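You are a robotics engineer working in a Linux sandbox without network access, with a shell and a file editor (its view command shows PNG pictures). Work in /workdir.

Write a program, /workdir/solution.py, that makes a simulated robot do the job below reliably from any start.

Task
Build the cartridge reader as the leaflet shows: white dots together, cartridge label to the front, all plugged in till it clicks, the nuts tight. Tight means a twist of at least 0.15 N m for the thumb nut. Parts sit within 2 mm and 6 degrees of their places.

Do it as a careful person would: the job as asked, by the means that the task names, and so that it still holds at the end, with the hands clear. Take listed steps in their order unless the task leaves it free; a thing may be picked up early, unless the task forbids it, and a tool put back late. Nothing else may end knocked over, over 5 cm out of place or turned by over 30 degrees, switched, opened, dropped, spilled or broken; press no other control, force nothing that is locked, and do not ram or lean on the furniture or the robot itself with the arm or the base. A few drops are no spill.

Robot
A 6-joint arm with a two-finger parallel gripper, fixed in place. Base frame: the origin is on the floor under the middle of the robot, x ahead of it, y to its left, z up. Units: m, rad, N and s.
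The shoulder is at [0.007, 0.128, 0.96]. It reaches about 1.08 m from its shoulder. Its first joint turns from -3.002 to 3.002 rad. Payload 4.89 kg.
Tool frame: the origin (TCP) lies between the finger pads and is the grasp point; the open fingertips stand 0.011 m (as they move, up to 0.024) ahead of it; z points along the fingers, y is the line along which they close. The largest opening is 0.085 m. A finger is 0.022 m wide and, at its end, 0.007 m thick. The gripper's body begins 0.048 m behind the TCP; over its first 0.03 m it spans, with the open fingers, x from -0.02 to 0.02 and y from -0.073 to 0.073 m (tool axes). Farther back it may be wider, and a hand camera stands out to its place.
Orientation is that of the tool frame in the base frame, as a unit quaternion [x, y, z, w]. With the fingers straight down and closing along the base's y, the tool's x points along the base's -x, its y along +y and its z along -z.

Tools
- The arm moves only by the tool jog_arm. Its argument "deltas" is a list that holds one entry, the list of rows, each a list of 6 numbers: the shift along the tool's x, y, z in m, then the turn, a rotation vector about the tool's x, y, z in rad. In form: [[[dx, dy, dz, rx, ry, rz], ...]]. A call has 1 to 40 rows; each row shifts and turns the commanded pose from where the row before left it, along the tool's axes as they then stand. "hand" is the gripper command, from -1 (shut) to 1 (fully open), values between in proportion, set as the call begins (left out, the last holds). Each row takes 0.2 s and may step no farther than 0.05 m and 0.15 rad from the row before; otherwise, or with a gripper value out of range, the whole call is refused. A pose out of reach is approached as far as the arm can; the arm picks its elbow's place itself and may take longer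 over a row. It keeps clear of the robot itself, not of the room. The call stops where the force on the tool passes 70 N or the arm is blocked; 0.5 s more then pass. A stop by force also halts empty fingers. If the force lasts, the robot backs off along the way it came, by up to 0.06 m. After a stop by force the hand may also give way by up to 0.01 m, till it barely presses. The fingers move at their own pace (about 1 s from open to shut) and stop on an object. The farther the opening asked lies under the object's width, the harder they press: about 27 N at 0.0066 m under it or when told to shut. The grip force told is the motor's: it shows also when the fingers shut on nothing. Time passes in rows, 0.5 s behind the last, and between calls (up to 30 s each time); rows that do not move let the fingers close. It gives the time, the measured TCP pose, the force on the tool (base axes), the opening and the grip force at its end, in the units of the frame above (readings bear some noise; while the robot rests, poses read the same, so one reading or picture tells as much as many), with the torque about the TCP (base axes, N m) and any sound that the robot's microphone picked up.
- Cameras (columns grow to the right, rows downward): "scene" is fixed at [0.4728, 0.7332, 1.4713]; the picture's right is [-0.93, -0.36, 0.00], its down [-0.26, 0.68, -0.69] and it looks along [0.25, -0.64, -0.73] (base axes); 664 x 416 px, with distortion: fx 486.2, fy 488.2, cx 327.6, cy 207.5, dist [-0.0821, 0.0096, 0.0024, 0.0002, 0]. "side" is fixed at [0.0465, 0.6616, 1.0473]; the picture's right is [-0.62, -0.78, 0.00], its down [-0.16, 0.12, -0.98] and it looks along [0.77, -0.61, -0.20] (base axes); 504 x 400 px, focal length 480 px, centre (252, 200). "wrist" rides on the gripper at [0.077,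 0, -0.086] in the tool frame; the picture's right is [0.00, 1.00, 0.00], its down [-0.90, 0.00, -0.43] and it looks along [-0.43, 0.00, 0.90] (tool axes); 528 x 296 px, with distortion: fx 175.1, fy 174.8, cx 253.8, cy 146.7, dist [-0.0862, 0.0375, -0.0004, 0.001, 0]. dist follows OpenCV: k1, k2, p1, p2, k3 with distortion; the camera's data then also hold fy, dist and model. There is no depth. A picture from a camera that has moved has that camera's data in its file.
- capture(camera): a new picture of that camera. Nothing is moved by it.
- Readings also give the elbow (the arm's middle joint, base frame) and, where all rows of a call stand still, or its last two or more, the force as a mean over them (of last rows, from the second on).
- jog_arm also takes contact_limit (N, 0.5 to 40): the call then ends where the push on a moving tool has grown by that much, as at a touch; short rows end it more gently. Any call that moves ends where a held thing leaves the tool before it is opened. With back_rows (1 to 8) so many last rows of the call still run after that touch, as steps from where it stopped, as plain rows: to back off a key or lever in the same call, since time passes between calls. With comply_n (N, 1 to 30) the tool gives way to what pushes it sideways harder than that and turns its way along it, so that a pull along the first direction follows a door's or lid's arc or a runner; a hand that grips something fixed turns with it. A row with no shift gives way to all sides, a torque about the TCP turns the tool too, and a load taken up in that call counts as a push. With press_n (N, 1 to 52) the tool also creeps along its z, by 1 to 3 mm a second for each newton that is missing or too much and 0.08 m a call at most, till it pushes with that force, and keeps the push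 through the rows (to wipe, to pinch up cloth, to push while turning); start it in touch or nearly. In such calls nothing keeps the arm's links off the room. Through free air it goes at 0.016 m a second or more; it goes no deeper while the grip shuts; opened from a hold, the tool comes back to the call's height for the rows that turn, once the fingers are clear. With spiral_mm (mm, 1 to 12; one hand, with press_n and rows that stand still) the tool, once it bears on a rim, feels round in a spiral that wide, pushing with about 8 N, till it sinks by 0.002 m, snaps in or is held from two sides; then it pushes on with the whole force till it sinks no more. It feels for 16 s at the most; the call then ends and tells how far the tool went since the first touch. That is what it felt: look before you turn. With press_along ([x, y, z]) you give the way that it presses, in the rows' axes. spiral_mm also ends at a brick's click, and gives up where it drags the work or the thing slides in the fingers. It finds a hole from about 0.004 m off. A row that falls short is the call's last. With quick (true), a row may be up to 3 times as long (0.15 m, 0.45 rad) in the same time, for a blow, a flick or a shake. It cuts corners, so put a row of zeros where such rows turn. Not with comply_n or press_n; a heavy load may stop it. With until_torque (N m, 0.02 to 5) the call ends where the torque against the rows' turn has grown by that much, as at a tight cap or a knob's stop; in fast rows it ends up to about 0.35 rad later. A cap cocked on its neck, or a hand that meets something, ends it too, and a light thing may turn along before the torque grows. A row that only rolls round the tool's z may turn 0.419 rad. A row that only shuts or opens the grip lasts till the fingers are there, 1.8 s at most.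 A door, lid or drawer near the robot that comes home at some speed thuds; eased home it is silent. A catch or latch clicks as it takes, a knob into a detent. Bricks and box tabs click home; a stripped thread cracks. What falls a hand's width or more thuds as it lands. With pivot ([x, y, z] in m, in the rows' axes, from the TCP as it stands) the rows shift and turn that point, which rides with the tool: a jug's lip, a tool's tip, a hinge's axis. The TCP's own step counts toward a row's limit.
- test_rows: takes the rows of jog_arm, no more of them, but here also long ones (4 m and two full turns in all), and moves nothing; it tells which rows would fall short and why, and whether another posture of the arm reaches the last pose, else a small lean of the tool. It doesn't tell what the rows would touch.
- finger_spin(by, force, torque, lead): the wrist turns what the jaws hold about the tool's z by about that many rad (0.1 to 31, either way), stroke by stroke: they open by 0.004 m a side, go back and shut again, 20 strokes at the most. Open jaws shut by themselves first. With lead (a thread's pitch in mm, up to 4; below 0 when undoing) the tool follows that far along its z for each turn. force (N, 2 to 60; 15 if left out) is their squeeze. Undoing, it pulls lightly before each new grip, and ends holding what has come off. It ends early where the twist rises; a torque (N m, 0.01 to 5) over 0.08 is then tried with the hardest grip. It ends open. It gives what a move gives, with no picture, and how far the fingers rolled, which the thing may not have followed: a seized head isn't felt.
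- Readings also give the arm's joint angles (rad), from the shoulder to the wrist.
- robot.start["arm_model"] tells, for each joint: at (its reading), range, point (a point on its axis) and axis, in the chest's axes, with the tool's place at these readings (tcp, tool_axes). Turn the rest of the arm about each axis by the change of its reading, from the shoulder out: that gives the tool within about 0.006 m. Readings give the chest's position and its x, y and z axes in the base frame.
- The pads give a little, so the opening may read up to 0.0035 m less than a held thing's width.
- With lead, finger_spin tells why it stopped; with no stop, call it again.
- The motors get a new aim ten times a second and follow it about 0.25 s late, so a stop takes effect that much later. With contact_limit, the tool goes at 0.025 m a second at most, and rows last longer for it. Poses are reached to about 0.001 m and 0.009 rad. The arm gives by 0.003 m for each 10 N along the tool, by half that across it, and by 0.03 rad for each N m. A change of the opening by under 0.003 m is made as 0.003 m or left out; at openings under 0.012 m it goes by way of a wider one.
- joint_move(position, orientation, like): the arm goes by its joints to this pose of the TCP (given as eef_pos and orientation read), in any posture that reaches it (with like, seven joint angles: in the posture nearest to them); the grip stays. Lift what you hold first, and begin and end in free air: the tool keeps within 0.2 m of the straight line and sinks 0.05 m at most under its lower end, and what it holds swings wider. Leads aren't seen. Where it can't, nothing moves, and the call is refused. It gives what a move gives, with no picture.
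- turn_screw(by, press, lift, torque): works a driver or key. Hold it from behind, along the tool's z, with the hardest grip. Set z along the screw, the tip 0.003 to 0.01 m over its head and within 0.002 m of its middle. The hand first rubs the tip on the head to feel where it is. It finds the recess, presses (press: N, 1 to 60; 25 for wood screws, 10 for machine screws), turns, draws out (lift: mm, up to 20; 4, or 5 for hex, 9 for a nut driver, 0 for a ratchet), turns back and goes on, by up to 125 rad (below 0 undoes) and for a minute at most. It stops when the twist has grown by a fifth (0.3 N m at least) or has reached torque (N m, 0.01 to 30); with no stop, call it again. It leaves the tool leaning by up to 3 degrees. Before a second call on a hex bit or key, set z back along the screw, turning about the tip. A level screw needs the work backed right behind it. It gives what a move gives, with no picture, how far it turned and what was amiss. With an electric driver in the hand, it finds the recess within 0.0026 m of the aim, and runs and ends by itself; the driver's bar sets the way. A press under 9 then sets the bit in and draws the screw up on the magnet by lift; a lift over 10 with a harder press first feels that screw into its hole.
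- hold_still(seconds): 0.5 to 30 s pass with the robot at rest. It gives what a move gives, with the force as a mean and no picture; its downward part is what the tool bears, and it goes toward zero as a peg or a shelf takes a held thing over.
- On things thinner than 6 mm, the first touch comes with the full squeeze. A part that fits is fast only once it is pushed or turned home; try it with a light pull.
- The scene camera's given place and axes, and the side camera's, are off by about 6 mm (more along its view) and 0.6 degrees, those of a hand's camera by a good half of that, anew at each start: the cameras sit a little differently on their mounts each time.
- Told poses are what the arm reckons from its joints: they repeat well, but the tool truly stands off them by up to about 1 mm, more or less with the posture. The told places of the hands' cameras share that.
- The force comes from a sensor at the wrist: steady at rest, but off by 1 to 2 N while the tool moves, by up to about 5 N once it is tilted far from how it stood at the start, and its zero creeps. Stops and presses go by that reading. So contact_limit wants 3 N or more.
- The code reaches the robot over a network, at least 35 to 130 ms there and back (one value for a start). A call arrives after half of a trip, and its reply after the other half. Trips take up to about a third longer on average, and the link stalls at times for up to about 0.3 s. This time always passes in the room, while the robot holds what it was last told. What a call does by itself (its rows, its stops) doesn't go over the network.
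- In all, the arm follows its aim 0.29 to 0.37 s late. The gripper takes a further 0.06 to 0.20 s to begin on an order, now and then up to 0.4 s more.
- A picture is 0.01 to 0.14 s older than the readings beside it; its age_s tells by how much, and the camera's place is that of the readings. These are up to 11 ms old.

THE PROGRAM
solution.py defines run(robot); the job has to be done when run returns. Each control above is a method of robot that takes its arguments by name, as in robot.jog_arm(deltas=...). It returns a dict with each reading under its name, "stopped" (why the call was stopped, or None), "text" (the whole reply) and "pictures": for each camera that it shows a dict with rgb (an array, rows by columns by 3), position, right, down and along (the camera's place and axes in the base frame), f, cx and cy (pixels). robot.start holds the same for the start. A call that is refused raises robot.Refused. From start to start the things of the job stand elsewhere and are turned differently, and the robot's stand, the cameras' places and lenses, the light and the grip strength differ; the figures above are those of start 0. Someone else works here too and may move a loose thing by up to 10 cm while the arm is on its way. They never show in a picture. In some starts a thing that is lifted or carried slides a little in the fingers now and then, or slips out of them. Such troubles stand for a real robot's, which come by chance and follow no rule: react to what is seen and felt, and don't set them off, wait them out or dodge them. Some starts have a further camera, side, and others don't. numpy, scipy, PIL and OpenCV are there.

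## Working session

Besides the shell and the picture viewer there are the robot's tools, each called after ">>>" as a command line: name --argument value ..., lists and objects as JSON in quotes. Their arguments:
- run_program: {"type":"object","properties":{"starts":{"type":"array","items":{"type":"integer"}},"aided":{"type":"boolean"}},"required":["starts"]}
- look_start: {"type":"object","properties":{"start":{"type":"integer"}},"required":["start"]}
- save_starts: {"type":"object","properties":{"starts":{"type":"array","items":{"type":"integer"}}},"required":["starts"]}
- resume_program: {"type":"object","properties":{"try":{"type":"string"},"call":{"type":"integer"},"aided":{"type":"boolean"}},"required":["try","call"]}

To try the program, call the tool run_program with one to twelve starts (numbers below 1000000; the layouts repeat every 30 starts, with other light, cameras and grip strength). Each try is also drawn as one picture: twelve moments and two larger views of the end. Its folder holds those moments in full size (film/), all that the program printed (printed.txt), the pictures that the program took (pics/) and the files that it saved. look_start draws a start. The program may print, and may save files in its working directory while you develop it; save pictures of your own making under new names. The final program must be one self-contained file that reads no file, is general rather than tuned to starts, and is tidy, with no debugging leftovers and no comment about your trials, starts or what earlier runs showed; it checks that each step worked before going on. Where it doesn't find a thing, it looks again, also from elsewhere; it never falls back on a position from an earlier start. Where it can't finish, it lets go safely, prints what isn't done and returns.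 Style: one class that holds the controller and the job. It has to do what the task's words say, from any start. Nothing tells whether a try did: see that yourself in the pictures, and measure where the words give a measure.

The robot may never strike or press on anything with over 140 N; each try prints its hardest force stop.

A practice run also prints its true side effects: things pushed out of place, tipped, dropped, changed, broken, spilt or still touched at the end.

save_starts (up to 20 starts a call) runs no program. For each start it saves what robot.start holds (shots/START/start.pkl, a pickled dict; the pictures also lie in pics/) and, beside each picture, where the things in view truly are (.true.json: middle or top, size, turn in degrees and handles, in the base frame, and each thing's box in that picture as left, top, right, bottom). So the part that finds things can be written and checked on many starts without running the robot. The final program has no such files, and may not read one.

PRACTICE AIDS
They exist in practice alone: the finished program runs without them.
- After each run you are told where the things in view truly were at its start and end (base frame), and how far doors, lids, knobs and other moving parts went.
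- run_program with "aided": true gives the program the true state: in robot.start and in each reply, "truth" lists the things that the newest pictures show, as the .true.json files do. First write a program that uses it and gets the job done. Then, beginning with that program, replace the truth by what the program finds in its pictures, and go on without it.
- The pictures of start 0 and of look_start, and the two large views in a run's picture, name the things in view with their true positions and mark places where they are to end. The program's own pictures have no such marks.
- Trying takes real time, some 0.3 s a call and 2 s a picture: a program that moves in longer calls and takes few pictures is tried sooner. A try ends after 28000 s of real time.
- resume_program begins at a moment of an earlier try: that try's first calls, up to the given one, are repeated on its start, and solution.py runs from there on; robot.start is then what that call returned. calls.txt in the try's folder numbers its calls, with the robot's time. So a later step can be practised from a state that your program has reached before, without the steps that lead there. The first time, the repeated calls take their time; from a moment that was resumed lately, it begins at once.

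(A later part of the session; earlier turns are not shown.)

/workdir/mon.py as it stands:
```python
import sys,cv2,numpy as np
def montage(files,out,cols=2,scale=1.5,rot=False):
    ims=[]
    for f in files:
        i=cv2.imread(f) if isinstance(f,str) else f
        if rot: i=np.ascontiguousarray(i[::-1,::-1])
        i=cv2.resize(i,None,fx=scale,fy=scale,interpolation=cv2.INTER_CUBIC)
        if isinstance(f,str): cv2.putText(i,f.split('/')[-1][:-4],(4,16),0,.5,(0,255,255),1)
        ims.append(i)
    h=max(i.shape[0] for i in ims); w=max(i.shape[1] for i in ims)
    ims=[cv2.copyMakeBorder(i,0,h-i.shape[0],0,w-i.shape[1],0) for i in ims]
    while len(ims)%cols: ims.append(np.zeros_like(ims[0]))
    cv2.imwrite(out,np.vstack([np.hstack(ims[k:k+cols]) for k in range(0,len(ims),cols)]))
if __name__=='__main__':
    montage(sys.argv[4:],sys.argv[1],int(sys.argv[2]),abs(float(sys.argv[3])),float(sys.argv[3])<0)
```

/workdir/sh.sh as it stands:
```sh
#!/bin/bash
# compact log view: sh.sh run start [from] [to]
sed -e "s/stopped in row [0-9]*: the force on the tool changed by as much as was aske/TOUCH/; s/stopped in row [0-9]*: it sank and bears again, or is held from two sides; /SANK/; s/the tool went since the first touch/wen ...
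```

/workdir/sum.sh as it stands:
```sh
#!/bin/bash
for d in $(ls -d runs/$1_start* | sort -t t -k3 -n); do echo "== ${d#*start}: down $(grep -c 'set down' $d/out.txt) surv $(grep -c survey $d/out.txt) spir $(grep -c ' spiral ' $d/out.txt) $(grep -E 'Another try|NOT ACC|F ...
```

```bash
cd /workdir; sed -n 441,900p job.py
```

```text
                    if apart(pose, frame(place)) < 20:
                        self.struck_off += [(kind, pose)] * (kind not in PLATES)
                        return pose
                    place = pose[:3, 3]
        raise Unfinished(f"the {kind} wasn't found")

    def rests(self, kind, pose):
        """The ways in which a part on pins may rest on the known things around a pose."""
        across, along = PINS[kind]
        feet = np.array([(x, y, 0 if abs(x) == across else 3.5)
                         for x in np.linspace(-across, across, 7) for y in np.linspace(-along, along, 21)])
        level, poses = frame(pose[:3, 3], yaw_of(pose)), []
        for shift in ((0, 0, 0), (3.5, 0, 0), (-3.5, 0, 0), (0, 3.5, 0), (0, -3.5, 0)):
            ground = self.relief(carry(level, feet + shift)) - feet[:, 2]
            height, *slopes = linprog([1, 0, 0], -np.c_[np.ones(len(feet)), feet[:, :2]], -ground, bounds=(None, None)).x
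            pitch, roll = np.degrees(np.arctan(slopes)) * [-1, 1]
            rest = frame([*pose[:2, 3], height], yaw_of(pose), pitch, roll)
            if all(np.abs(step_between(other, rest)).max() > 2 for other in poses):
                poses.append(rest)
        return poses

    def measure(self, kind, pose):
        """The exact pose of a part that the latest views show near a pose, or None."""
        if kind == 'board':
            return self.read_board(self.views, pose)
        if kind == 'cover':
            return read_rim(self.views, kind, pose, np.full(6, 5))
        if tilt_of(pose) > 45:
            return pose
        solids, turn = MODELS[kind], 0 if kind in ROUND else 6
        pose = frame([*pose[:2, 3], self.relief(pose[:3, 3], 100)], yaw_of(pose))
        patches = patches_of(self.views, solids, pose)

        def best(starts, slack=(3, 3, 3, 15, 15, turn), model=solids):
            return min((fit(patches, model, start, slack) for start in starts), key=lambda result: result.misfit)

        if kind in PINS:
            return best([shifted(rest, -8 * rest[:3, 2] * [1, 1, 0]) for rest in self.rests(kind, pose)], (3, 3, .2, 0, 0, turn)).pose
        starts = [shifted(pose, UP * rise) for rise in ((0, 4, 8, 12) if pose[2, 3] > self.mat[2, 3] + 1 else (0,))]
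        leaning = [pose @ frame(UP * 9, yaw, 25) @ frame(UP * -9) for yaw in range(0, 360, 90) if kind == 'spacer']
        free = best(starts + leaning)
        self.note('free', kind, free.pose)
        if kind in ROUND:
            lying = best([tipped(kind, carry(pose, UP * KINDS[kind].width / 2), yaw, 90) for yaw in range(0, 180, 45)])
            head = best(starts, model=HEADS.get(kind, solids))
            if lying.misfit < 1.1 * min(free.misfit, head.misfit):
                return lying.pose
            if head.misfit < .88 * free.misfit:
                return frame(carry(head.pose, UP * solids[0][2]), 0, 180)
        uneven = np.ptp(self.relief(carry(pose, [(x, y, 0) for x, y in product(np.arange(-12, 13, 3), repeat=2)]))) > 1
        if tilt_of(free.pose) > (7 if uneven else 18):
            return free.pose
        top = UP * solids[-1][1]
        return best([frame(carry(free.pose, top) - top, yaw_of(free.pose))], (3, 3, 1, 0, 0, turn)).pose

    def spot(self, kind, seat):
        """The pose of a part that the latest views show at its seat or just over it, or None."""
        if kind in PLATES:
            return self.measure(kind, seat)
        if kind in PINS:
            poses = [read_dot(self.views, kind, shifted(seat, UP * rise), (5, 5, 5, 0, 0, 0)) for rise in (0, 4)]
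            return next((pose for pose in poses if pose is not None), None)
        score, pose = max((pair for rise in (0, 5) for pair in search(self.views, kind, seat[:3, 3] + UP * rise, (8, 8), False)),
                          key=lambda pair: pair[0], default=(0, seat))
        outline, _, high, _ = MODELS[kind][0]
        same = share(self.views, 'same', carry(seat, np.c_[.7 * outline, np.full(len(outline), high)])).mean()
        self.note('score', kind, str(round(score, 2)), str(round(same, 2)))
        if score < KINDS[kind].score * .6 or same > .55:
            return None
        solids = [MODELS[kind][0], (disc(4), 9.8, 45)] if kind == 'spacer' else MODELS[kind]
        start = frame(pose[:3, 3], yaw_of(seat))
        return fit(patches_of(self.views, solids, start), solids, start, (3, 3, 3, 0, 0, 0)).pose

    def inspect(self, kind, place):
        """Looks at the work and follows the base. Tells the part's pose if it is at its place or just over it."""
        for view in self.look_around(self.base[:3, 3], 112):
            view.shades['same'] = unchanged(view, self.record)
        self.track_base(self.done)
        pose = self.spot(kind, self.base @ frame(place))
        if pose is None:
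            return None
        if kind in ('spacer', *PLATES):
            self.track_base([*self.done, (kind, place)])
        off = step_between(self.base @ frame(place), pose)
        self.note('sits', kind, pose, off[[0, 1, 2, 5]].round(1))
        return pose if np.hypot(*off[:2]) < 2.5 and abs(off[5]) < 6 else None

    def note(self, *what):
        pass

    # Handling

    def choose_grip(self, kind, part):
        """The grip for which the fingers have most room: the part's pose, the tool's, and whether it is a square one."""
        points, bare = room_map(self.views, frame(part[:3, 3]), 50, 'ground')
        own = np.abs(carry(np.linalg.inv(part), points)[..., :2]) < np.abs(corners(MODELS[kind][0])[:, :2]).max(0) + 5
        clutter = points[(cv2.morphologyEx(bare, cv2.MORPH_CLOSE, np.ones((3, 3), np.uint8)) == 0) & ~own.all(-1)]
        if tilt_of(part) > 45:
            clutter = clutter[np.linalg.norm(clutter - carry(part, waist(kind)), axis=1) > size_of(kind).max() * .7 + 3]
        options = []
        for pose, tips in grips(kind, part, yaw_of(self.mat)):
            width = width_of(kind, pose, tips)
            tip, odd = tip_ahead(width), width != size_of(kind)[int(tilt_of(part) > 45)]
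            farthest = width_of(kind, pose, tips @ frame(yaw=90)) / 2 + 2 if kind in PINS or width > 50 else 8
            offsets = [offset for offset in (0, 4, -4, 8, -8, 13, -13, 18, -18) if abs(offset) <= farthest]
            for offset, lean in product(offsets, (0, 14, -14) if kind in PINS else (0,)):
                tool = within_reach(tips @ frame((offset, 0, 0), 0, lean) @ frame(UP * -tip), tip)
                sweep = finger_sweep(tool, width, width + 10)
                rise = max(0, (self.relief(sweep) + 1.2 - sweep[:, 2]).max())
                if kind in PLATES:
                    rise = max(0, KINDS[kind].tips[2] - carry(np.linalg.inv(part), sweep)[:, 2].min())
                low = sweep[sweep[:, 2] < sweep[:, 2].min() + 10]
                gap = np.linalg.norm(low[:, None, :2] - clutter[:, :2], axis=-1).min(initial=6)
                bumped = sum(apart(tool, bump) < 3 and abs(wrap(2 * (yaw_of(tool) - yaw_of(bump)))) < 50 for bump in self.bumps)
                plain = np.allclose(tool @ frame(UP * tip), tips) and rise < 1.5 and not odd
                cost = 1.5 * rise + 2 * (not plain) + 2 * odd + (abs(offset) + abs(lean)) / 10 - gap / 2 + 4 * bumped
                options.append((cost + abs(twist(tool)) / 100, pose, shifted(tool, UP * rise), plain))
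        return min(options, key=lambda option: option[0])[1:]

    def close_on(self, kind, part, goal):
        """Brings the open fingers to the goal and shuts them on the part. Tells whether it is as wide as expected."""
        width = width_of(kind, part, goal)
        self.travel(nudged(goal, [0, 0, -max(self.base[2, 3] + 94 - goal[2, 3], 30), 0, 0, 0]), width + 10)
        self.lost = part[:3, 3]
        if self.feel(goal) > 3:
            self.bumps.append(goal)
            self.move(nudged(self.aim, [0, 0, -20, 0, 0, 0]))
            self.survey()
            raise Setback('the fingers met something')
        planned = np.linalg.inv(goal) @ part
        reached = step_between(planned, np.linalg.inv(self.tool) @ part)
        self.set_opening(0)
        self.note('gripped', kind, part, round(self.opening, 1), round(width, 1), step_between(part @ hand_pose(KINDS[kind].tips + UP * tip_ahead(width), 90), goal).round(0))
        expected = abs(self.opening - width) < 3
        self.held = SimpleNamespace(kind=kind, width=width if expected else self.opening, seen=None,
                                    pose=nudged(planned, [0, *reached[1:3], 0, 0, 0]))
        if self.opening < 6 or np.abs(self.opening - size_of(kind)).min() > 3.5:
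            self.bumps.append(goal)
            raise Setback('the grip missed it')
        self.home = part if self.home is None or kind not in PLATES else self.home
        self.lost, self.headroom = None, 0
        return expected

    def grasp(self, kind, part):
        """Takes hold of a part that has just been measured. Tells whether the grip is fit for the next move."""
        part, goal, square = self.choose_grip(kind, part)
        expected = self.close_on(kind, part, goal)
        if kind in PLATES or tilt_of(part) > 45 or not expected:
            return expected
        self.held.seen = self.see_hold()
        off = np.full(6, np.inf) if self.held.seen is None else step_between(self.held.pose, self.held.seen)
        self.note('first', kind, off[:2].round(1), square)
        return square and abs(off[0]) < .9 and abs(off[1]) < 2 and abs(self.opening - self.held.width) < 1.5

    def lift(self, height):
        """Raises the held part. A plug that takes the board along is pushed down again."""
        start, board = self.tool, self.base @ frame(UP * 21.5)
        plugged = KINDS[self.held.kind].push and any(
            apart(start @ self.held.pose, self.base @ frame(place)) < 8 for kind, place in STEPS if kind == self.held.kind)
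        before = self.look() if plugged else None
        self.move(shifted(start, UP * height), 8)
        if plugged and came_along(before, self.look(), board):
            self.feel(start)
            self.push_home()
            raise Setback('it is jammed in its socket')

    def see_hold(self):
        """The held part's pose in the tool's frame, as the hand camera sees it, or None."""
        kind, view = self.held.kind, self.look()
        pose = view.tool @ self.held.pose
        if kind in PLATES:
            pose = read_rim([view], kind, pose, np.array([.5, 3, 3, 3, 2 if kind == 'board' else .5, .5]), 8)
            marks = board_marks(view, pose, 3) if kind == 'board' and pose is not None else []
            if marks:
                pose = adjust(marks, pose, np.array([.3, 1, .5, 1, .5, .5]))[0]
        elif kind in PINS:
            pose = read_dot([view], kind, pose, (5, 5, 0, 0, 0, 0))
        else:
            pose = fit(patches_of([view], MODELS[kind], pose), MODELS[kind], pose, (0, 2, 0, 0, 0, 0)).pose
        return None if pose is None else np.linalg.inv(view.tool) @ pose

    def free_spot(self, near, front_only):
        """A place on the mat with room around it."""
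        points, bare = room_map(self.views, frame([*near[:2], self.mat[2, 3]]), 180, 'mat')
        bare[np.abs(self.relief(points) - self.mat[2, 3]) > 1] = 0
        room = cv2.distanceTransform(np.pad(bare, 1), cv2.DIST_L2, 5)[1:-1, 1:-1] * 2
        worth = np.minimum(room, 36 + HEADROOM.get(self.held.kind, 0)) - np.linalg.norm(points - near, axis=-1) / 25
        if front_only:
            worth -= np.maximum(carry(np.linalg.inv(self.mat), points)[..., 0] + 125, 0) / 2
        return points[np.unravel_index(worth.argmax(), worth.shape)]

    def put_down(self, goal):
        self.travel(shifted(goal, UP * 12))
        self.feel(shifted(goal, UP * -.5), 4)
        self.note('set down', self.held.kind, goal @ self.held.pose)
        self.lost = carry(goal @ self.held.pose, waist(self.held.kind))
        self.let_go()

    def put_back(self):
        self.put_down(self.home @ np.linalg.inv(self.held.pose))

    def put_at(self, spot, tool):
        """Puts the held part down on a spot, with the hand turned like tool."""
        kind, part = self.held.kind, tool @ self.held.pose
        lowest = np.r_[body(kind, part), finger_sweep(tool, self.opening, self.opening)][:, 2].min()
        self.put_down(shifted(tool, spot - [*carry(part, waist(kind))[:2], lowest]))

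    def relocate(self):
        """Puts the held part on a free, flat place on the mat."""
        kind, held, spot = self.held.kind, self.held.pose, self.free_spot(self.tool[:3, 3], False)
        if tilt_of(self.home) > 45:
            self.put_at(spot, hand_pose(spot, swing(spot)))
        elif kind in ROUND:
            self.put_at(spot, hand_pose(spot, swing(spot), np.clip(np.degrees(np.arctan2(held[0, 2], -held[2, 2])), -15, 15)))
        else:
            self.put_at(spot, frame(spot, yaw_of(self.aim @ held)) @ np.linalg.inv(held))

    def stand_up(self):
        """Turns the held part from its side or head upright, a quarter at a time, where the hand has room to lean."""
        kind, tilt = self.held.kind, 90 * round(tilt_of(self.home) / 90)
        near = carry(self.mat, [-125, 200, 0])
        self.travel(hand_pose(near + [70, 0, 140], swing(near)))
        self.views = [self.look()]
        spot = self.free_spot(near, True)
        heading = swing(spot) + (150 if swing(spot) > 0 else -150)
        self.put_at(spot, tipped(kind, spot, heading, tilt) @ np.linalg.inv(self.held.pose))
        for tilt in range(tilt, 0, -90):
            part, width = laid(kind, spot, heading, tilt), size_of(kind)[1]
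            turn = 90 if kind == 'cartridge' else 70 if tilt == 90 else 80 if kind in ROUND else 93
            aside = 4 * (kind in ROUND and tilt == 90) + 2 * (kind in PINS)
            goal = hand_pose(carry(part, waist(kind)), heading, 60 - turn) @ frame((aside, 0, 3 - tip_ahead(width)))
            self.close_on(kind, part, shifted(goal, UP * max(spot[2] + 1 - finger_sweep(goal, width, width)[:, 2].min(), 0)))
            self.lift(30)
            self.put_at(spot, hand_pose(spot, heading, 60))

    def pluck(self, kind, rough):
        """Moves a part that has fallen on or against the work to the open mat."""
        self.look_around(rough[:3, 3])
        self.note('stray', kind, rough)
        self.grasp(kind, self.measure(kind, rough) if kind in ROUND else rough)
        self.lift(15)
        self.relocate()

    def fetch(self, kind):
        """Takes a part of that kind so that it sits square in the fingers."""
        for tries in range(8):
            rough = self.locate(kind)
            self.standing.pop(kind, None)
            part = self.measure(kind, rough)
            if part is None:
                self.lost, self.headroom = rough[:3, 3], min(self.headroom + 25, 130)
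                continue
            self.note('found', kind, part)
            if kind != 'cartridge':
                self.standing.update(('cartridge', pose) for pose in self.upright(self.views, 'cartridge', part[:3, 3], (90, 90))[:1])
            fit_grip = self.grasp(kind, part)
            self.lift(15)
            rests = [part, *(self.rests(kind, part) if kind in PINS else [])]
            flat = max(map(tilt_of, rests)) < 1 and part[2, 3] < self.mat[2, 3] + 3
            if kind not in PLATES and tilt_of(part) > 45:
                (self.stand_up if fit_grip else self.relocate)()
            elif kind in HEADROOM or flat and (fit_grip or tries > 2 and self.held.width == KINDS[kind].width):
                return
            else:
                self.relocate()
        raise Setback("it couldn't be taken squarely")

    def seated(self, seat):
        """The tool's pose with the held part in its seat."""
        if self.held.kind in ROUND:
            seat = frame(seat[:3, 3], yaw_of(self.aim @ self.held.pose) - twist(self.aim) * (apart(self.aim, seat) > 10))
        return seat @ np.linalg.inv(self.held.pose)

    def bring(self, seat):
        """Holds the part just over its seat's mouth and looks how it sits in the fingers."""
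        kind, goal = self.held.kind, self.seated(seat)
        if kind in PLATES and apart(self.aim, goal) > 20:
            level = frame(self.base[:3, 3] + UP * 75, yaw_of(self.aim @ self.held.pose)) @ np.linalg.inv(self.held.pose)
            self.travel(shifted(level, (self.base - level)[:3, 3] * [1, 1, 0]))
        self.travel(shifted(goal, UP * (KINDS[kind].depth + 9)))
        seen = self.see_hold()
        self.note('slide', kind, seen is not None and step_between(self.held.pose, seen).round(1))
        if kind in PLATES:
            self.held.pose, slid = self.held.pose if seen is None else seen, seen is None
        else:
            before = [pose for pose in (self.held.pose, self.held.seen) if pose is not None]
            slid = seen is not None and all(np.abs(step_between(pose, seen)).max() > KINDS[kind].play for pose in before)
        if slid and self.slides < 3:
            self.slides += 1
            self.put_back()
            raise Setback('it sits askew in the fingers')

    def height_over(self, goal):
        return self.tool[2, 3] - goal[2, 3]

    def slide_on(self, goal):
        """Lowers the held part over its stud or studs. Tells whether it is down, or for a nut, down to the thread."""
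        kind = self.held.kind
        down = 6.5 if kind == 'nut' else 3
        for force in (8, 11, 14, 17):
            self.feel(shifted(goal, UP * -1), 4)
            self.note('touch', kind, self.height_over(goal))
            if self.height_over(goal) > down:
                self.press(force)
                self.note('plain', kind, step_between(goal, self.tool).round(1))
            if self.height_over(goal) > KINDS[kind].depth - 3.5:
                self.press(8, spiral_mm=4 if kind in ROUND else 3)
                self.note('spiral', kind, step_between(goal, self.tool).round(1))
            if self.height_over(goal) <= down:
                return True
            if self.height_over(goal) > KINDS[kind].depth - 3.5 and force > 8:
                break
            goal = shifted(self.tool, UP * -self.height_over(goal))
        return False

    def plug_in(self, goal):
        """Tries the held part around its seat with light pushes and pushes it home. Tells whether it went in."""
        kind = KINDS[self.held.kind]
        hover = kind.depth + 4
        for across, along in PROBES:
            aim = goal @ frame((along, across, 0))
            self.settle(shifted(aim, UP * hover))
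            self.feel(aim, 4)
            touch = self.height_over(goal)
            self.note('touch', self.held.kind, step_between(goal, self.tool).round(1))
            self.press(13)
            self.note('pressed', self.held.kind, step_between(goal, self.tool).round(1))
            if self.clicked() or self.height_over(goal) < max(kind.bite, min(touch, kind.bite + 4) - 2.4):
                self.push_home()
                return True
            hover = self.height_over(goal) + 4
            self.move(shifted(self.tool, UP * 4))
        return False

    def clicked(self):
        return self.told.rfind('snap') > self.told.rfind('pop')

    def push_home(self):
        """Pushes the held plug till it clicks. Tells whether it did."""
        for more in (0, 6, 10):
            if not self.clicked():
                self.press(KINDS[self.held.kind].push + more)
        return self.clicked()

    def insert(self, seat):
        """Puts the held part into its seat, or back where it came from unless it hangs on the studs."""
        kind = KINDS[self.held.kind]
        self.bring(seat)
        goal = self.seated(seat)
        self.settle(shifted(goal, UP * (kind.depth + 4)))
        if not (self.plug_in if kind.push else self.slide_on)(goal):
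            if kind.push or self.height_over(goal) > kind.depth - 7:
                self.lift(max(kind.depth + 9 - self.height_over(goal), 10))
                self.put_back()
            raise Setback("it wouldn't go into its place")

    def reseat(self, kind, part, seat):
        """Takes hold of a part that rests over its seat and brings it home, or else takes a plug away again."""
        self.grasp(kind, part)
        if not KINDS[kind].push:
            self.slide_on(self.seated(seat))
        elif not self.push_home():
            self.lift(KINDS[kind].depth + 9)
            self.relocate()

    def tighten(self):
        self.held = None
        for _ in range(6):
            if 'rose to the torque' not in self.told:
                self.call('finger_spin', by=31, lead=.8, torque=.22)
        self.move(shifted(self.aim, UP * 35), 12)

    # The job

    def install(self, kind, place):
        """Puts a part of that kind in its place, makes it fast and checks it."""
        self.lost, self.home, self.bumps, self.slides = None, None, [], 0
        resting = stray = None
        for _ in range(10):
            self.told = ''
            try:
                if stray is not None:
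                    self.pluck(kind, stray)
                if resting is None:
                    self.fetch(kind)
                    self.insert(self.base @ frame(place))
                else:
                    self.reseat(kind, resting, self.base @ frame(place))
                if kind == 'nut':
                    self.tighten()
            except Setback as setback:
                print(f'Another try at the {kind}: {setback}.')
            self.let_go()
            resting = self.inspect(kind, place)
            if self.accept(kind, np.inf if resting is None else self.standing_off(kind, place, resting)):
                self.done.append((kind, place))
                self.record = self.views
                self.note('done', kind, self.base @ frame(place))
                return
            stray = self.stray(kind) if resting is None else None
            if self.lost is None:
                self.lost = carry(self.base, place)
        raise Unfinished(f"the {kind} couldn't be put in its place")

    def standing_off(self, kind, place, pose):
        """How far a part stands over its seat."""
        return abs(pose[2, 3] - self.base[2, 3] - place[2]) + max(tilt_of(pose) - .5, 0) * 2 * (kind in PLATES)

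    def accept(self, kind, height):
        """Whether a part is home, by what was heard and felt and by its height over its seat."""
        if KINDS[kind].push:
            return self.clicked()
        if kind == 'nut':
            return 'rose to the torque' in self.told and height < 2.5
        return height < 2

    def prepare(self):
        self.find_base()
        self.survey()
        self.calibrate()
        self.measure_base()
        self.record = self.look_around(self.base[:3, 3], 112)
        self.list_standing()

    def withdraw(self):
        """Puts back what is still held, and clears the work."""
        with suppress(Setback, self.robot.Refused):
            if self.held:
                self.put_back()
        self.held = None
        self.move(shifted(self.aim, UP * 80))

    def build(self):
        try:
            self.prepare()
            for kind, place in STEPS:
                self.install(kind, place)
        except (Unfinished, self.robot.Refused) as trouble:
            print(f'Stopped: {trouble}. Not in place:', ', '.join(kind for kind, _ in STEPS[len(self.done):]))
        self.withdraw()


def run(robot):
    Builder(robot).build()
```

```bash
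cd /workdir; cat dev.py; cat pv.py; ./sum.sh 035 | cut -c1-600; ls -la runs/035_start*/log.pkl; df -h /workdir
```

```text
import builtins, pickle, time as _time, traceback
_out = open('out.txt', 'w')
def print(*a): builtins.print(*a, file=_out, flush=True)
NAMES = dict(spacer='spacer', board='board', chip='chip', display='display', controller='controller', cover='cover', nut='nut', knob='knob', cartridge='cartridge')
HALF = dict(spacer=5, board=26.6, chip=4, display=6, controller=6.3, cover=17, nut=6, knob=7.5, cartridge=29)
PLAIN = ('mean force', 'time', 'eef_pos', 'orientation', 'ft_force', 'wrist_torque', 'width', 'grip_force', 'joint angles', 'elbow', 'chest position', 'chest axes', "joints allow a turn about the tool's z of")
class Dev(Builder):
    truth = None; calls = 0; shots = 0
    def call(self, control, **a):
        self.calls += 1
        try: return super().call(control, **a)
        finally:
            r = self.reply
            x = [t[:70] for t in r['text'].split('\n') if t.split(':')[0] not in PLAIN]
            if x or 'press_n' in a: print('    %.0f #%d' % (r['time'], self.calls), control[:6], {k: v for k, v in a.items() if k not in ('deltas', 'press_along', 'like', 'position', 'orientation')}, self.tool[:3, 3].round(1), r['ft_force'], r['wrist_torque'], 'w%.1f' % self.opening, x)
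    def look(self):
        self.calls += 1
        o = self.robot.capture(camera='wrist'); p = o['pictures']['wrist']; self.truth = o.get('truth')
        self.gaps.append(np.array(p['position']) * 1000 - (self.tool @ MOUNT)[:3, 3]); gap = np.mean(self.gaps, 0)
        with open('log.pkl', 'ab') as f:
            pickle.dump(dict(p, gap=gap, mat=self.mat, rgb=cv2.imencode('.png', p['rgb'])[1], tool=self.tool, opening=self.opening, eye=self.eye.copy(), gains=self.gains, truth=self.truth, call=self.calls, time=self.reply['time'], held=self.held and (self.held.kind, self.held.pose), base=self.base, done=list(self.done)), f)
        self.shots += 1
        return make_view(p, gap, self.opening, self.eye, self.gains)
    def note(self, tag, kind, *what):
        text = []
        for w in what:
            if isinstance(w, np.ndarray) and w.shape == (4, 4):
                m = carry(w, [-40 * (kind == 'cover'), 0, HALF[kind] * (tag != 'lump')])
                text.append('%s yaw %.1f tilt %.1f' % (m.round(1), yaw_of(w), tilt_of(w)))
                T = [t for t in self.truth or [] if NAMES[kind] in t['name']]
                if T:
                    t = min(T, key=lambda t: np.linalg.norm(np.array(t['centre']) * 1000 - m))
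                    text.append('| err %s yaw %.0f true tilt %s' % ((m - np.array(t['centre']) * 1000).round(1), 0 if kind in ROUND else wrap(yaw_of(w) - t['yaw'] - 90), t['tilt']))
            else: text.append(np.round(w, 1) if isinstance(w, float) else w)
        print('%.0f p%d' % (self.reply['time'], self.shots - 1), tag, kind, *text)
    def survey(self):
        print('%.0f p%d survey' % (self.reply['time'], self.shots)); super().survey()
    def accept(self, kind, height):
        ok = super().accept(kind, height) or SKIP_SPIN and kind == 'nut' and height < 7
        T = [t for t in self.truth or [] if NAMES[kind] in t['name']]
        if not ok:
            print('   NOT ACCEPTED', round(height, 1), [(carry(np.linalg.inv(self.base), np.array(t['centre']) * 1000).round(0), t['yaw'], t['tilt']) for t in T])
        return ok
    def bring(self, seat):
        kind = self.held.kind
        if not hasattr(self, 'faults'):
            self.rng = np.random.default_rng(int(self.mat[0, 3] * 1000)); self.faults = FAULTS(self.rng) if FAULTS else []
        if kind in self.faults:
            self.faults.remove(kind); share = self.rng.uniform(.2, 1)
            goal = self.seated(seat); mid = shifted(self.aim, (goal - self.aim)[:3, 3] * share * [1, 1, 0])
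            mid[2, 3] = self.base[2, 3] + 70 + max(24, self.held.pose[2, 3])
            self.travel(mid)
            if kind in PINS and self.rng.random() < .4:
                mid = mid @ frame(UP * 24, 0, 0, self.rng.uniform(20, 40) * self.rng.choice([-1, 1])) @ frame(UP * -24); mid[2, 3] += 10; self.move(mid)
            held, self.held = self.held, None
            self.move(shifted(mid, (goal - mid)[:3, 3] * [.5, .5, 0]), opening=self.opening + 6)
            self.held = held; self.headroom = HEADROOM.get(kind, 0); self.adrift = True; self.lost = (self.tool @ held.pose)[:3, 3]
            print('%.0f p%d INJECTED' % (self.reply['time'], self.shots), kind, round(share, 2))
            raise Setback('injected drop')
        return super().bring(seat)
    def install(self, kind, place):
        try: super().install(kind, place)
        except Unfinished as t:
            if not FAULTS or kind not in ('nut', 'knob', 'chip', 'display'): raise
            print('Not finished (going on):', t); self.done.append((kind, place))
    def tighten(self):
        if not SKIP_SPIN: return super().tighten()
    def build(self):
        np.set_printoptions(suppress=True, linewidth=200)
        first = 0
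        if RESUME:
            import glob
            states = [pickle.load(open(f, 'rb')) for f in glob.glob('/workdir/runs/%s*/state%d.pkl' % RESUME)]
            state = min(states, key=lambda s: apart(s['aim'], self.tool)); first = RESUME[1]; del states
            self.__dict__.update(state); self.headroom = 0; self.calls = state['calls']; self.overview = [make_view(*a[:3], self.eye, self.gains) for a in self.overview]
            self.record = self.look_around(self.base[:3, 3], 112) if first else []
        try:
            for k, step in enumerate([self.prepare] + [lambda a=a: self.install(*a) for a in STEPS]):
                if k < first: continue
                if k > LAST:
                    if EXTRA: globals()[EXTRA](self)
                    break
                state = {a: b for a, b in self.__dict__.items() if a not in ('robot', 'views', 'reply', 'overview', 'record')}
                state['overview'] = [(dict(rgb=np.uint8(np.round(v.rgb / self.gains)), right=v.told[:3, 0], down=v.told[:3, 1], along=v.told[:3, 2], position=v.told[:3, 3] / 1000, f=v.focal[0], fy=v.focal[1], cx=v.centre[0], cy=v.centre[1], dist=v.dist), 0, v.opening) for v in self.overview]
                pickle.dump(state, open('state%d.pkl' % k, 'wb'))
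                print('== step', k, 'after call', self.calls, 'time %.0f cpu %.0f' % (self.reply['time'], _time.process_time()))
                step()
                if k == 0: print('eye', self.eye.round(2), 'base', self.base[:3, 3].round(1), 'yaw %.2f' % yaw_of(self.base), list(self.standing))
            print('FINISHED')
        except Unfinished as trouble: print(f'Not finished: {trouble}.')
        except Exception: print(traceback.format_exc())
        self.held = None
        self.move(shifted(self.aim, UP * 80))
def run(robot): Dev(robot).build()


def tumble(b, kind, quarters, looks=True):
    """Fault injection: lays an upright part over by quarter turns in the workshop, and photographs each state."""
    b.lost, b.bumps = None, []
    b.fetch(kind)
    near = carry(b.mat, [-125, 200, 0])
    b.travel(hand_pose(near + [70, 0, 140], swing(near))); b.views = [b.look()]
    spot = b.free_spot(near, True); heading = swing(spot) + (150 if swing(spot) > 0 else -150)
    print('spot', carry(np.linalg.inv(b.mat), spot).round(), heading)
    b.put_at(spot, tipped(kind, spot, heading, 0) @ np.linalg.inv(b.held.pose) if kind not in ROUND else hand_pose(spot, heading))
    for q in range(quarters):
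        part = tipped(kind, spot, heading, -90 * q)
        part = shifted(part, UP * (spot[2] - body(kind, part)[:, 2].min()))
        if kind == 'cartridge':
            b.move(shifted(b.aim, UP * 30)); b.travel(hand_pose(spot + UP * 110, heading), 0)
            b.move(hand_pose(spot + UP * 75 + frame(yaw=heading)[:3, 0] * -25, heading))
            b.move(hand_pose(spot + UP * 75 + frame(yaw=heading)[:3, 0] * 5, heading), 5)
        else:
            width = KINDS[kind].width
            goal = hand_pose(carry(part, waist(kind)), heading, -25) @ frame((0, 0, 3 - tip_ahead(width)))
            b.close_on(kind, part, shifted(goal, UP * max(spot[2] + 1 - finger_sweep(goal, width, width)[:, 2].min(), 0)))
            b.lift(30); b.put_at(spot, hand_pose(spot, heading, 62))
        b.look_around(spot)
        print('STATE p%d' % (b.shots - 1), kind, [(t['centre'], t['yaw'], t['tilt']) for t in b.truth or [] if kind in t['name'] and np.hypot(*(np.array(t['centre'][:2]) * 1000 - spot[:2])) < 70])
    part = tipped(kind, spot, heading, -90 * quarters)
    if kind == 'cartridge':
        t = [t for t in b.truth if t['name'] == 'game cartridge'][0]
        part = tipped(kind, np.array(t['centre']) * 1000 + frame(yaw=heading)[:3, 0] * 2.7, heading, -90)
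    return shifted(part, UP * (spot[2] - body(kind, part)[:, 2].min()))


def mechanics(b):
    for kind, quarters in (('nut', 2), ('knob', 2), ('cartridge', 1)):
        try:
            part = tumble(b, kind, quarters)
            b.grasp(kind, part); b.lift(15); b.stand_up()
            spot = b.lost
            b.look_around(spot)
            print('AFTER p%d' % (b.shots - 1), kind, [(t['centre'], t['yaw'], t['tilt']) for t in b.truth or [] if kind in t['name'] and np.hypot(*(np.array(t['centre'][:2]) * 1000 - spot[:2])) < 70])
        except Setback as s:
            print('SETBACK', s); b.let_go()


def drops(b):
    """Fault injection: lets a plate go somewhere over the base, and photographs it."""
    rng = np.random.default_rng(int(b.base[0, 3] * 1000))
    kind = 'cover' if rng.random() < .5 else 'board'
    if kind == 'cover':
        b.install(*STEPS[4])
    b.lost, b.bumps = None, []
    b.fetch(kind)
    side = np.sign(b.aim[1, 3] - b.base[1, 3])
    b.travel(frame(b.base[:3, 3] + UP * (75 + b.held.pose[2, 3]) + [rng.uniform(-20, 20), side * rng.uniform(0, 110), 0]) @ shifted(b.aim, -b.aim[:3, 3]))
    if rng.random() < .4:
        b.move(b.aim @ frame(yaw=rng.uniform(-50, 50)))
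    b.lost = (b.tool @ b.held.pose)[:3, 3]
    b.held = None; b.headroom = 80
    b.set_opening(30)
    b.call('hold_still', seconds=1)
    b.move(shifted(b.aim, UP * 40))
    b.look_around(b.base[:3, 3], 112)
    b.look_around(b.lost)
    print('STATE p%d' % (b.shots - 1), kind, b.lost.round(), [(t['centre'], t['yaw'], t['tilt']) for t in b.truth or [] if kind in t['name']])
    t = [t for t in b.truth or [] if kind in t['name']][0]
    b.look_around(np.array(t['centre']) * 1000)
import pickle,sys,cv2,numpy as np
from mon import montage
from main import *
def load(run,s):
    L=[]
    with open(f'runs/{run}_start{s}/log.pkl','rb') as f:
        while True:
            try: L.append(pickle.load(f))
            except EOFError: break
    if int(run)<=21:
        d=np.mean([np.array(p['position'])*1000-carry(p['tool'],[76.8,0,-86]) for p in L],0)
        for p in L: p['position']=np.array(p['position'])-d/1000
        for p in L:
            if p['base'] is not None: p['base']=shifted(p['base'],-d)
    return L
def view(p,eye=None):
    return make_view(dict(p,rgb=cv2.imdecode(p['rgb'],1)),p.get('gap',0),p['opening'],p['eye'] if eye is None else eye,p['gains'])
def bgr(a): return np.clip(a[...,::-1],0,255).astype(np.uint8)
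def crop(p,at=None,r=60,k=3):
    v=view(p); c=project(v,carry(v.tool,[0,0,24]) if at is None else at)
    return cv2.resize(cv2.getRectSubPix(bgr(v.rgb),(2*r,2*r),tuple(map(float,c))),None,fx=k,fy=k,interpolation=cv2.INTER_CUBIC)[::-1,::-1].copy()
def label(im,t): cv2.putText(im,str(t),(4,16),0,.55,(0,255,255),2); return im
if __name__=='__main__':
    L=load(sys.argv[1],sys.argv[2]); r=int(sys.argv[3]); idx=[int(a) for a in sys.argv[4:]]
    ims=[label(crop(L[i],r=r,k=360/2/r) if r else bgr(view(L[i]).rgb)[::-1,::-1].copy(),i) for i in idx]
    montage(ims,'v/a.png',4 if r else 3,1)
== 60: down 0 surv 2 spir 0 chip: injected drop.|NA inf|Traceback (most recent call last):|
== 61: down 228 surv 1 spir 0 chip: injected drop.|NA inf|display: injected drop.|NA inf|display: it couldn't be taken squarely.|NA inf|display: it couldn't be taken squarely.|NA inf|display: it couldn't be taken squarely.|NA inf|display: it couldn't be taken squarely.|NA inf|display: it couldn't be taken squarely.|NA inf|display: it couldn't be taken squarely.|NA inf|display: it couldn't be taken squarely.|NA inf|display: it couldn't be taken squarely.|NA inf|display: it couldn't be taken squarely.|NA inf|Not finished (going on): the display couldn't be put in its |controller: injected drop.|
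== 62: down 1 surv 2 spir 0 board: it wouldn't go into its place.|chip: injected drop.|NA inf|Traceback (most recent call last):|
== 63: down 222 surv 1 spir 0 chip: injected drop.|NA inf|display: injected drop.|NA inf|display: it couldn't be taken squarely.|NA inf|display: it couldn't be taken squarely.|NA inf|display: it couldn't be taken squarely.|NA inf|display: it couldn't be taken squarely.|NA inf|display: it couldn't be taken squarely.|NA inf|display: it couldn't be taken squarely.|NA inf|display: it couldn't be taken squarely.|NA inf|display: it couldn't be taken squarely.|NA inf|display: it couldn't be taken squarely.|NA inf|Not finished (going on): the display couldn't be put in its |controller: injected drop.|
== 64: down 1 surv 2 spir 0 chip: injected drop.|NA inf|Traceback (most recent call last):|
== 65: down 6 surv 2 spir 0 chip: injected drop.|NA inf|chip: the grip missed it.|NA inf|chip: the grip missed it.|NA inf|chip: the grip missed it.|NA inf|chip: the grip missed it.|NA inf|chip: the grip missed it.|NA inf|chip: the grip missed it.|NA inf|chip: the grip missed it.|NA inf|chip: the grip missed it.|NA inf|chip: the grip missed it.|NA inf|Not finished (going on): the chip couldn't be put in its pla|chip: the grip missed it.|NA inf|chip: the grip missed it.|NA inf|chip: the grip missed it.|NA inf|chip: the grip missed it.|NA inf|chip: the grip missed it.|NA inf|chip: the grip missed
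== 66: down 11 surv 2 spir 0 spacer: it slipped out of the fingers.|NA inf|chip: injected drop.|NA inf|display: injected drop.|NA inf|display: injected drop.|NA inf|controller: injected drop.|NA inf|Traceback (most recent call last):|
== 67: down 3 surv 4 spir 0 spacer: the grip missed it.|NA inf|spacer: the grip missed it.|NA inf|spacer: the grip missed it.|NA inf|spacer: the grip missed it.|NA inf|spacer: the grip missed it.|NA inf|spacer: the grip missed it.|NA inf|spacer: the grip missed it.|NA inf|spacer: the grip missed it.|NA inf|spacer: the grip missed it.|NA inf|spacer: the grip missed it.|NA inf|spacer: the grip missed it.|NA inf|spacer: the grip missed it.|NA inf|spacer: the grip missed it.|NA inf|Not finished: the spacer couldn't be put in its place.|
== 68: down 198 surv 2 spir 0 chip: injected drop.|NA inf|display: injected drop.|NA inf|display: injected drop.|NA inf|display: it couldn't be taken squarely.|NA inf|display: it couldn't be taken squarely.|NA inf|display: it couldn't be taken squarely.|NA inf|display: it couldn't be taken squarely.|NA inf|display: it couldn't be taken squarely.|NA inf|display: it couldn't be taken squarely.|NA inf|display: it couldn't be taken squarely.|NA inf|display: it couldn't be taken squarely.|NA inf|Not finished (going on): the display couldn't be put in its |controller: injected drop.|NA inf|Traceback
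== 69: down 8 surv 1 spir 0 board: it slipped out of the fingers.|NA inf|chip: injected drop.|NA inf|POP|NA 1.8|display: injected drop.|NA inf|controller: injected drop.|NA inf|controller: injected drop.|NA inf|FINISHED|
== 70: down 227 surv 1 spir 0 chip: injected drop.|NA inf|display: injected drop.|NA inf|display: it couldn't be taken squarely.|NA inf|display: it couldn't be taken squarely.|NA inf|display: it couldn't be taken squarely.|NA inf|display: it couldn't be taken squarely.|NA inf|display: it couldn't be taken squarely.|NA inf|display: it couldn't be taken squarely.|NA inf|display: it couldn't be taken squarely.|NA inf|display: it couldn't be taken squarely.|NA inf|display: it couldn't be taken squarely.|NA inf|Not finished (going on): the display couldn't be put in its |controller: injected drop.|
== 71: down 203 surv 10 spir 0 chip: injected drop.|NA inf|chip: the fingers met something.|NA inf|chip: the fingers met something.|NA inf|chip: the fingers met something.|NA inf|chip: the fingers met something.|NA inf|chip: the fingers met something.|NA inf|chip: the fingers met something.|NA inf|chip: the fingers met something.|NA inf|chip: the fingers met something.|NA inf|chip: the fingers met something.|NA inf|Not finished (going on): the chip couldn't be put in its pla|chip: it wouldn't go into its place.|NA inf|display: injected drop.|NA inf|display: it couldn't be taken squarely.|NA in
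-rw-r--r-- 1 agent agent  22035944 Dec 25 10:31 runs/035_start60/log.pkl
-rw-r--r-- 1 agent agent 173943243 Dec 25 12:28 runs/035_start61/log.pkl
-rw-r--r-- 1 agent agent  23501262 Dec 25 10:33 runs/035_start62/log.pkl
-rw-r--r-- 1 agent agent 168723431 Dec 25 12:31 runs/035_start63/log.pkl
-rw-r--r-- 1 agent agent  27042477 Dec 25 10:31 runs/035_start64/log.pkl
-rw-r--r-- 1 agent agent  64681634 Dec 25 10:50 runs/035_start65/log.pkl
-rw-r--r-- 1 agent agent  41262960 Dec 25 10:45 runs/035_start66/log.pkl
-rw-r--r-- 1 agent agent  43521384 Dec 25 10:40 runs/035_start67/log.pkl
-rw-r--r-- 1 agent agent 151542422 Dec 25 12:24 runs/035_start68/log.pkl
-rw-r--r-- 1 agent agent  50140587 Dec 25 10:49 runs/035_start69/log.pkl
-rw-r--r-- 1 agent agent 191726351 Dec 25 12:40 runs/035_start70/log.pkl
-rw-r--r-- 1 agent agent 188586375 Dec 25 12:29 runs/035_start71/log.pkl
Filesystem      Size  Used Avail Use% Mounted on
/dev/vda        252G   15G   67G  18% /
```

```bash
cd /workdir; ./sh.sh 035 67 1 70; for s in 60 62 64 66 68; do tail -12 runs/035_start$s/out.txt | cut -c1-200 | grep -A12 -E 'File|Error' | tail -5; done
```

```text
== step 0 after call 0 time 0 cpu 0
3 p2 survey
58 p19 track base [ 0.08 -0.1 0.02] 0.1
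eye [-0.03 -0.46 4.63 0.14 0.45 -0.22 -1. -0.78 0.35] base [684.6 136.1 743.4] yaw 0.14 ['cover', 'cartridge']
== step 1 after call 48 time 65 cpu 11
75 p27 free spacer [555.6 42.1 748.3] yaw 0.0 tilt 1.2 | err [-0.4 0.1 -0.7] yaw 0 true tilt 0
75 p27 found spacer [555.6 42.1 748.3] yaw 0.0 tilt 0.0 | err [-0.4 0.1 -0.7] yaw 0 true tilt 0
86 p27 gripped spacer [555.6 42.1 748.3] yaw -104.9 tilt 0.0 | err [-0.4 0.1 -0.7] yaw 0 true tilt 0 12.9 12.5 [ 0. 0. 0. -0. 0. 0.]
86 p28 first spacer [-0. 0.5] True
93 p29 slide spacer [-0. 0.4 -0. -0. 0. 0. ]
98 p29 touch spacer -0.2
112 p33 track base [ 0.01 -0.09 0. ] 0.1
112 p33 score spacer 0.68 0.06
112 p33 track base [ 0.03 0.02 -0.01] 0.2
112 p33 sits spacer [736.5 211.2 758.5] yaw 0.1 tilt 0.0 | err [-0.5 -0.8 -0.5] yaw 0 true tilt 0 [0. 0.1 0.2 0. ]
112 p33 done spacer [736.5 211.1 758.4] yaw 0.1 tilt 0.0 | err [-0.5 -0.9 -0.6] yaw 0 true tilt 0
== step 2 after call 81 time 112 cpu 13
120 p37 free spacer [665.6 -25.9 748.7] yaw 0.6 tilt 1.3 | err [-0.4 0.1 -0.3] yaw 0 true tilt 0
120 p37 found spacer [665.7 -25.8 748.7] yaw 0.6 tilt 0.0 | err [-0.3 0.2 -0.3] yaw 0 true tilt 0
132 p37 gripped spacer [665.7 -25.8 748.7] yaw -89.9 tilt 0.0 | err [-0.3 0.2 -0.3] yaw 0 true tilt 0 0.0 12.5 [ 0. 0. 0. 0. 0. -0.]
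Another try at the spacer: the grip missed it.
147 p41 track base [-0.1 0.06 0. ] 0.1
147 p41 score spacer 0.31 1.0
 NOT ACCEPTED inf [(array([53., 76., 16.]), -158.0, 0), (array([-168., 15., 2.]), -89.0, 0), (array([ 26., -240., 6.]), -165.0, 0), (array([-168., 89., 3.]), 98.0, 90)]
162 p49 free spacer [ 712.6 -103.1 780.3] yaw 0.9 tilt 19.0 | err [ 1.6 0.9 31.3] yaw 0 true tilt 0
162 p49 found spacer [ 710.8 -105.5 765.8] yaw 10.1 tilt 86.4 | err [-0.2 -1.5 16.8] yaw 0 true tilt 0
172 p49 gripped spacer [ 710.8 -105.5 765.8] yaw 24.1 tilt 86.4 | err [-0.2 -1.5 16.8] yaw 0 true tilt 0 0.0 12.5 [ -26. 0. 19. -123. 0. -131.]
Another try at the spacer: the grip missed it.
185 p53 track base [ 0.08 -0.07 0.02] 0.2
185 p53 score spacer 0.35 1.0
 NOT ACCEPTED inf [(array([53., 76., 16.]), -158.0, 0), (array([-168., 15., 2.]), -89.0, 0), (array([ 26., -240., 6.]), -165.0, 0), (array([-168., 89., 3.]), 98.0, 90)]
194 p57 free spacer [ 710.3 -103.7 782.3] yaw 0.5 tilt 11.8 | err [-0.7 0.3 33.3] yaw 0 true tilt 0
194 p57 found spacer [ 708.1 -105.3 766.2] yaw -70.0 tilt 72.3 | err [-2.9 -1.3 17.2] yaw 0 true tilt 0
206 p57 gripped spacer [ 708.1 -105.3 766.2] yaw -65.1 tilt 72.3 | err [-2.9 -1.3 17.2] yaw 0 true tilt 0 0.0 12.5 [-25. -0. 13. -0. 72. -0.]
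Another try at the spacer: the grip missed it.
220 p61 track base [ 0.01 0.06 -0.03] 0.2
220 p61 score spacer 0.41 1.0
 NOT ACCEPTED inf [(array([53., 76., 16.]), -158.0, 0), (array([-168., 15., 2.]), -89.0, 0), (array([ 26., -240., 6.]), -165.0, 0), (array([-168., 89., 3.]), 98.0, 90)]
236 p69 free spacer [516.3 150.5 744.7] yaw 90.3 tilt 2.3 | err [-0.7 -0.5 -0.3] yaw 0 true tilt 0
236 p69 found spacer [516.2 150.7 744.7] yaw 90.3 tilt 0.0 | err [-0.8 -0.3 -0.3] yaw 0 true tilt 0
248 p69 gripped spacer [516.2 150.7 744.7] yaw -89.9 tilt 0.0 | err [-0.8 -0.3 -0.3] yaw 0 true tilt 0 12.9 12.5 [ 4. 0. 0. 0. 0. -0.]
248 p70 first spacer [-0. 0.5] False
256 p70 set down spacer [558. 236.7 748.4] yaw -78.5 tilt 0.0 | err [42. 11.7 2.4] yaw 0 true tilt 90
272 p74 free spacer [558. 236.6 748.5] yaw -90.1 tilt 1.4 | err [-0. -0.4 -0.5] yaw 0 true tilt 0
272 p74 found spacer [558. 236.7 748.5] yaw -90.1 tilt 0.0 | err [ 0. -0.3 -0.5] yaw 0 true tilt 0
284 p74 gripped spacer [558. 236.7 748.5] yaw -74.9 tilt 0.0 | err [ 0. -0.3 -0.5] yaw 0 true tilt 0 12.9 12.5 [ 0. 0. 0. -0. 0. -0.]
284 p75 first spacer [0. 0.] True
290 p76 slide spacer [ 0. 0.3 0. 0. -0. -0. ]
294 p76 touch spacer 0.0
309 p80 track base [0. 0.02 0.03] 0.2
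309 p80 score spacer 0.78 0.05
309 p80 track base [-0.04 -0.12 0.06] 0.2
309 p80 sits spacer [632.3 210.6 758.7] yaw 0.2 tilt 0.0 | err [ 0.3 -0.4 -0.3] yaw 0 true tilt 0 [ 0. -0.2 0.4 -0.1]
309 p80 done spacer [632.3 210.7 758.4] yaw 0.2 tilt 0.0 | err [ 0.3 -0.3 -0.6] yaw 0 true tilt 0
== step 3 after call 226 time 309 cpu 23
317 p84 free spacer [516. 225.7 743.9] yaw 0.9 tilt 12.2 | err [ 0. 0.7 -2.1] yaw 0 true tilt 90
317 p84 found spacer [515.7 225.1 745.2] yaw 90.0 tilt 93.2 | err [-0.3 0.1 -0.8] yaw 0 true tilt 90
329 p84 gripped spacer [515.7 225.1 745.2] yaw 97.9 tilt 93.2 | err [-0.3 0.1 -0.8] yaw 0 true tilt 90 11.9 12.5 [-20. 0. 14. -0. 93. 0.]
342 p85 set down spacer [559.2 315.7 750.1] yaw 130.1 tilt 90.0 | err [-72.8 104.7 -8.9] yaw 0 true tilt 0
354 p85 gripped spacer [559.2 315.7 750.1] yaw 129.5 tilt 90.0 | err [-72.8 104.7 -8.9] yaw 0 true tilt 0 11.9 12.5 [-20. -0. 13. 0. 80. 0.]
364 p85 set down spacer [559.2 315.7 751.1] yaw 79.3 tilt 20.0 | err [-72.8 104.7 -7.9] yaw 0 true tilt 0
378 p89 free spacer [557. 316. 748.5] yaw -0.0 tilt 0.9 | err [ 0. -0. -0.5] yaw 0 true tilt 0
378 p89 found spacer [557.1 315.9 748.5] yaw -0.0 tilt 0.0 | err [ 0.1 -0.1 -0.5] yaw 0 true tilt 0
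390 p89 gripped spacer [557.1 315.9 748.5] yaw -74.9 tilt 0.0 | err [ 0.1 -0.1 -0.5] yaw 0 true tilt 0 12.9 12.5 [ 0. 0. 0. -0. 0. -0.]
390 p90 first spacer [-0. 0.4] True
397 p91 slide spacer [-0. 0.5 0. -0. 0. 0. ]
402 p91 touch spacer -0.4
416 p95 track base [-0.09 0.12 -0.01] 0.3
416 p95 score spacer 0.83 0.0
416 p95 track base [-0. 0.02 0.01] 0.2
           ~~~~~~~~~^^^^^^^^^^^^^^^^^^^^^^^^^^^^^^^^^^^^^^^^^^^^^^^^^^^^^^^^^^^^^^
cv2.error: OpenCV(4.12.0) /io/opencv/modules/imgproc/src/imgwarp.cpp:1713: error: (-215:Assertion failed) dst.cols < SHRT_MAX && dst.rows < SHRT_MAX && src.cols < SHRT_MAX && src.rows < SHRT_MAX in fu


    428 #302 jog_ar {} [837.  433.1 967.3] [0.4, 0.1, 0.1] [0.01, 0.04, -0.01] w85.2 ['out of reach, approached as far as the arm can: row 2 (row 2: joint 3 ']
    return cv2.remap(image, project(view, points).astype(np.float32), None, blend)
           ~~~~~~~~~^^^^^^^^^^^^^^^^^^^^^^^^^^^^^^^^^^^^^^^^^^^^^^^^^^^^^^^^^^^^^^
cv2.error: OpenCV(4.12.0) /io/opencv/modules/imgproc/src/imgwarp.cpp:1713: error: (-215:Assertion failed) dst.cols < SHRT_MAX && dst.rows < SHRT_MAX && src.cols < SHRT_MAX && src.rows < SHRT_MAX in fu


    return cv2.remap(image, project(view, points).astype(np.float32), None, blend)
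           ~~~~~~~~~^^^^^^^^^^^^^^^^^^^^^^^^^^^^^^^^^^^^^^^^^^^^^^^^^^^^^^^^^^^^^^
cv2.error: OpenCV(4.12.0) /io/opencv/modules/imgproc/src/imgwarp.cpp:1713: error: (-215:Assertion failed) dst.cols < SHRT_MAX && dst.rows < SHRT_MAX && src.cols < SHRT_MAX && src.rows < SHRT_MAX in fu


    return cv2.remap(image, project(view, points).astype(np.float32), None, blend)
           ~~~~~~~~~^^^^^^^^^^^^^^^^^^^^^^^^^^^^^^^^^^^^^^^^^^^^^^^^^^^^^^^^^^^^^^
cv2.error: OpenCV(4.12.0) /io/opencv/modules/imgproc/src/imgwarp.cpp:1713: error: (-215:Assertion failed) dst.cols < SHRT_MAX && dst.rows < SHRT_MAX && src.cols < SHRT_MAX && src.rows < SHRT_MAX in fu


           ~~~~~~~~~^^^^^^^^^^^^^^^^^^^^^^^^^^^^^^^^^^^^^^^^^^^^^^^^^^^^^^^^^^^^^^
cv2.error: OpenCV(4.12.0) /io/opencv/modules/imgproc/src/imgwarp.cpp:1713: error: (-215:Assertion failed) dst.cols < SHRT_MAX && dst.rows < SHRT_MAX && src.cols < SHRT_MAX && src.rows < SHRT_MAX in fu


    7199 #4526 jog_ar {} [801.3 491.  969.3] [-0.6, -1.3, 0.0] [0.17, -0.04, 0.06] w84.7 ['out of reach, approached as far as the arm can: row 2 (row 2: joint 3 ']
```

```bash
cd /workdir; export OPENBLAS_NUM_THREADS=1; python pv.py 035 67 0 34 35 46 47 48 49; ls runs/035_start67; grep -n "Traceback" -A22 runs/035_start60/out.txt | cut -c1-180
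```

```text
calls.txt
film
film.png
log.pkl
out.txt
pics
printed.txt
solution.py
state0.pkl
state1.pkl
state2.pkl
state3.pkl
state4.pkl
87:Traceback (most recent call last):
88-  File "solution.py", line 1495, in build
89-    step()
90-    ~~~~^^
91-  File "solution.py", line 1486, in <lambda>
92-    for k, step in enumerate([self.prepare] + [lambda a=a: self.install(*a) for a in STEPS]):
93-                                                           ~~~~~~~~~~~~^^^^
94-  File "solution.py", line 1470, in install
95-    try: super().install(kind, place)
96-         ~~~~~~~~~~~~~~~^^^^^^^^^^^^^
97-  File "solution.py", line 1347, in install
98-    self.fetch(kind)
99-    ~~~~~~~~~~^^^^^^
100-  File "solution.py", line 1209, in fetch
101-    rough = self.locate(kind)
102-  File "solution.py", line 954, in locate
103-    places = [pose[:3, 3] for pose in self.sightings(self.overview, kind, carry(self.base, [-10, 0, 0]), (220, 460), least)]
104-                                      ~~~~~~~~~~~~~~^^^^^^^^^^^^^^^^^^^^^^^^^^^^^^^^^^^^^^^^^^^^^^^^^^^^^^^^^^^^^^^^^^^^^^^
105-  File "solution.py", line 903, in sightings
106-    return [self.lying(views, kind, lump) for lump in self.footprints(views, kind, middle, max(half))]
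107-                                                      ~~~~~~~~~~~~~~~^^^^^^^^^^^^^^^^^^^^^^^^^^^^^^^^
108-  File "solution.py", line 912, in footprints
109-    lump.colour = share(views, colour, lump.points)
```

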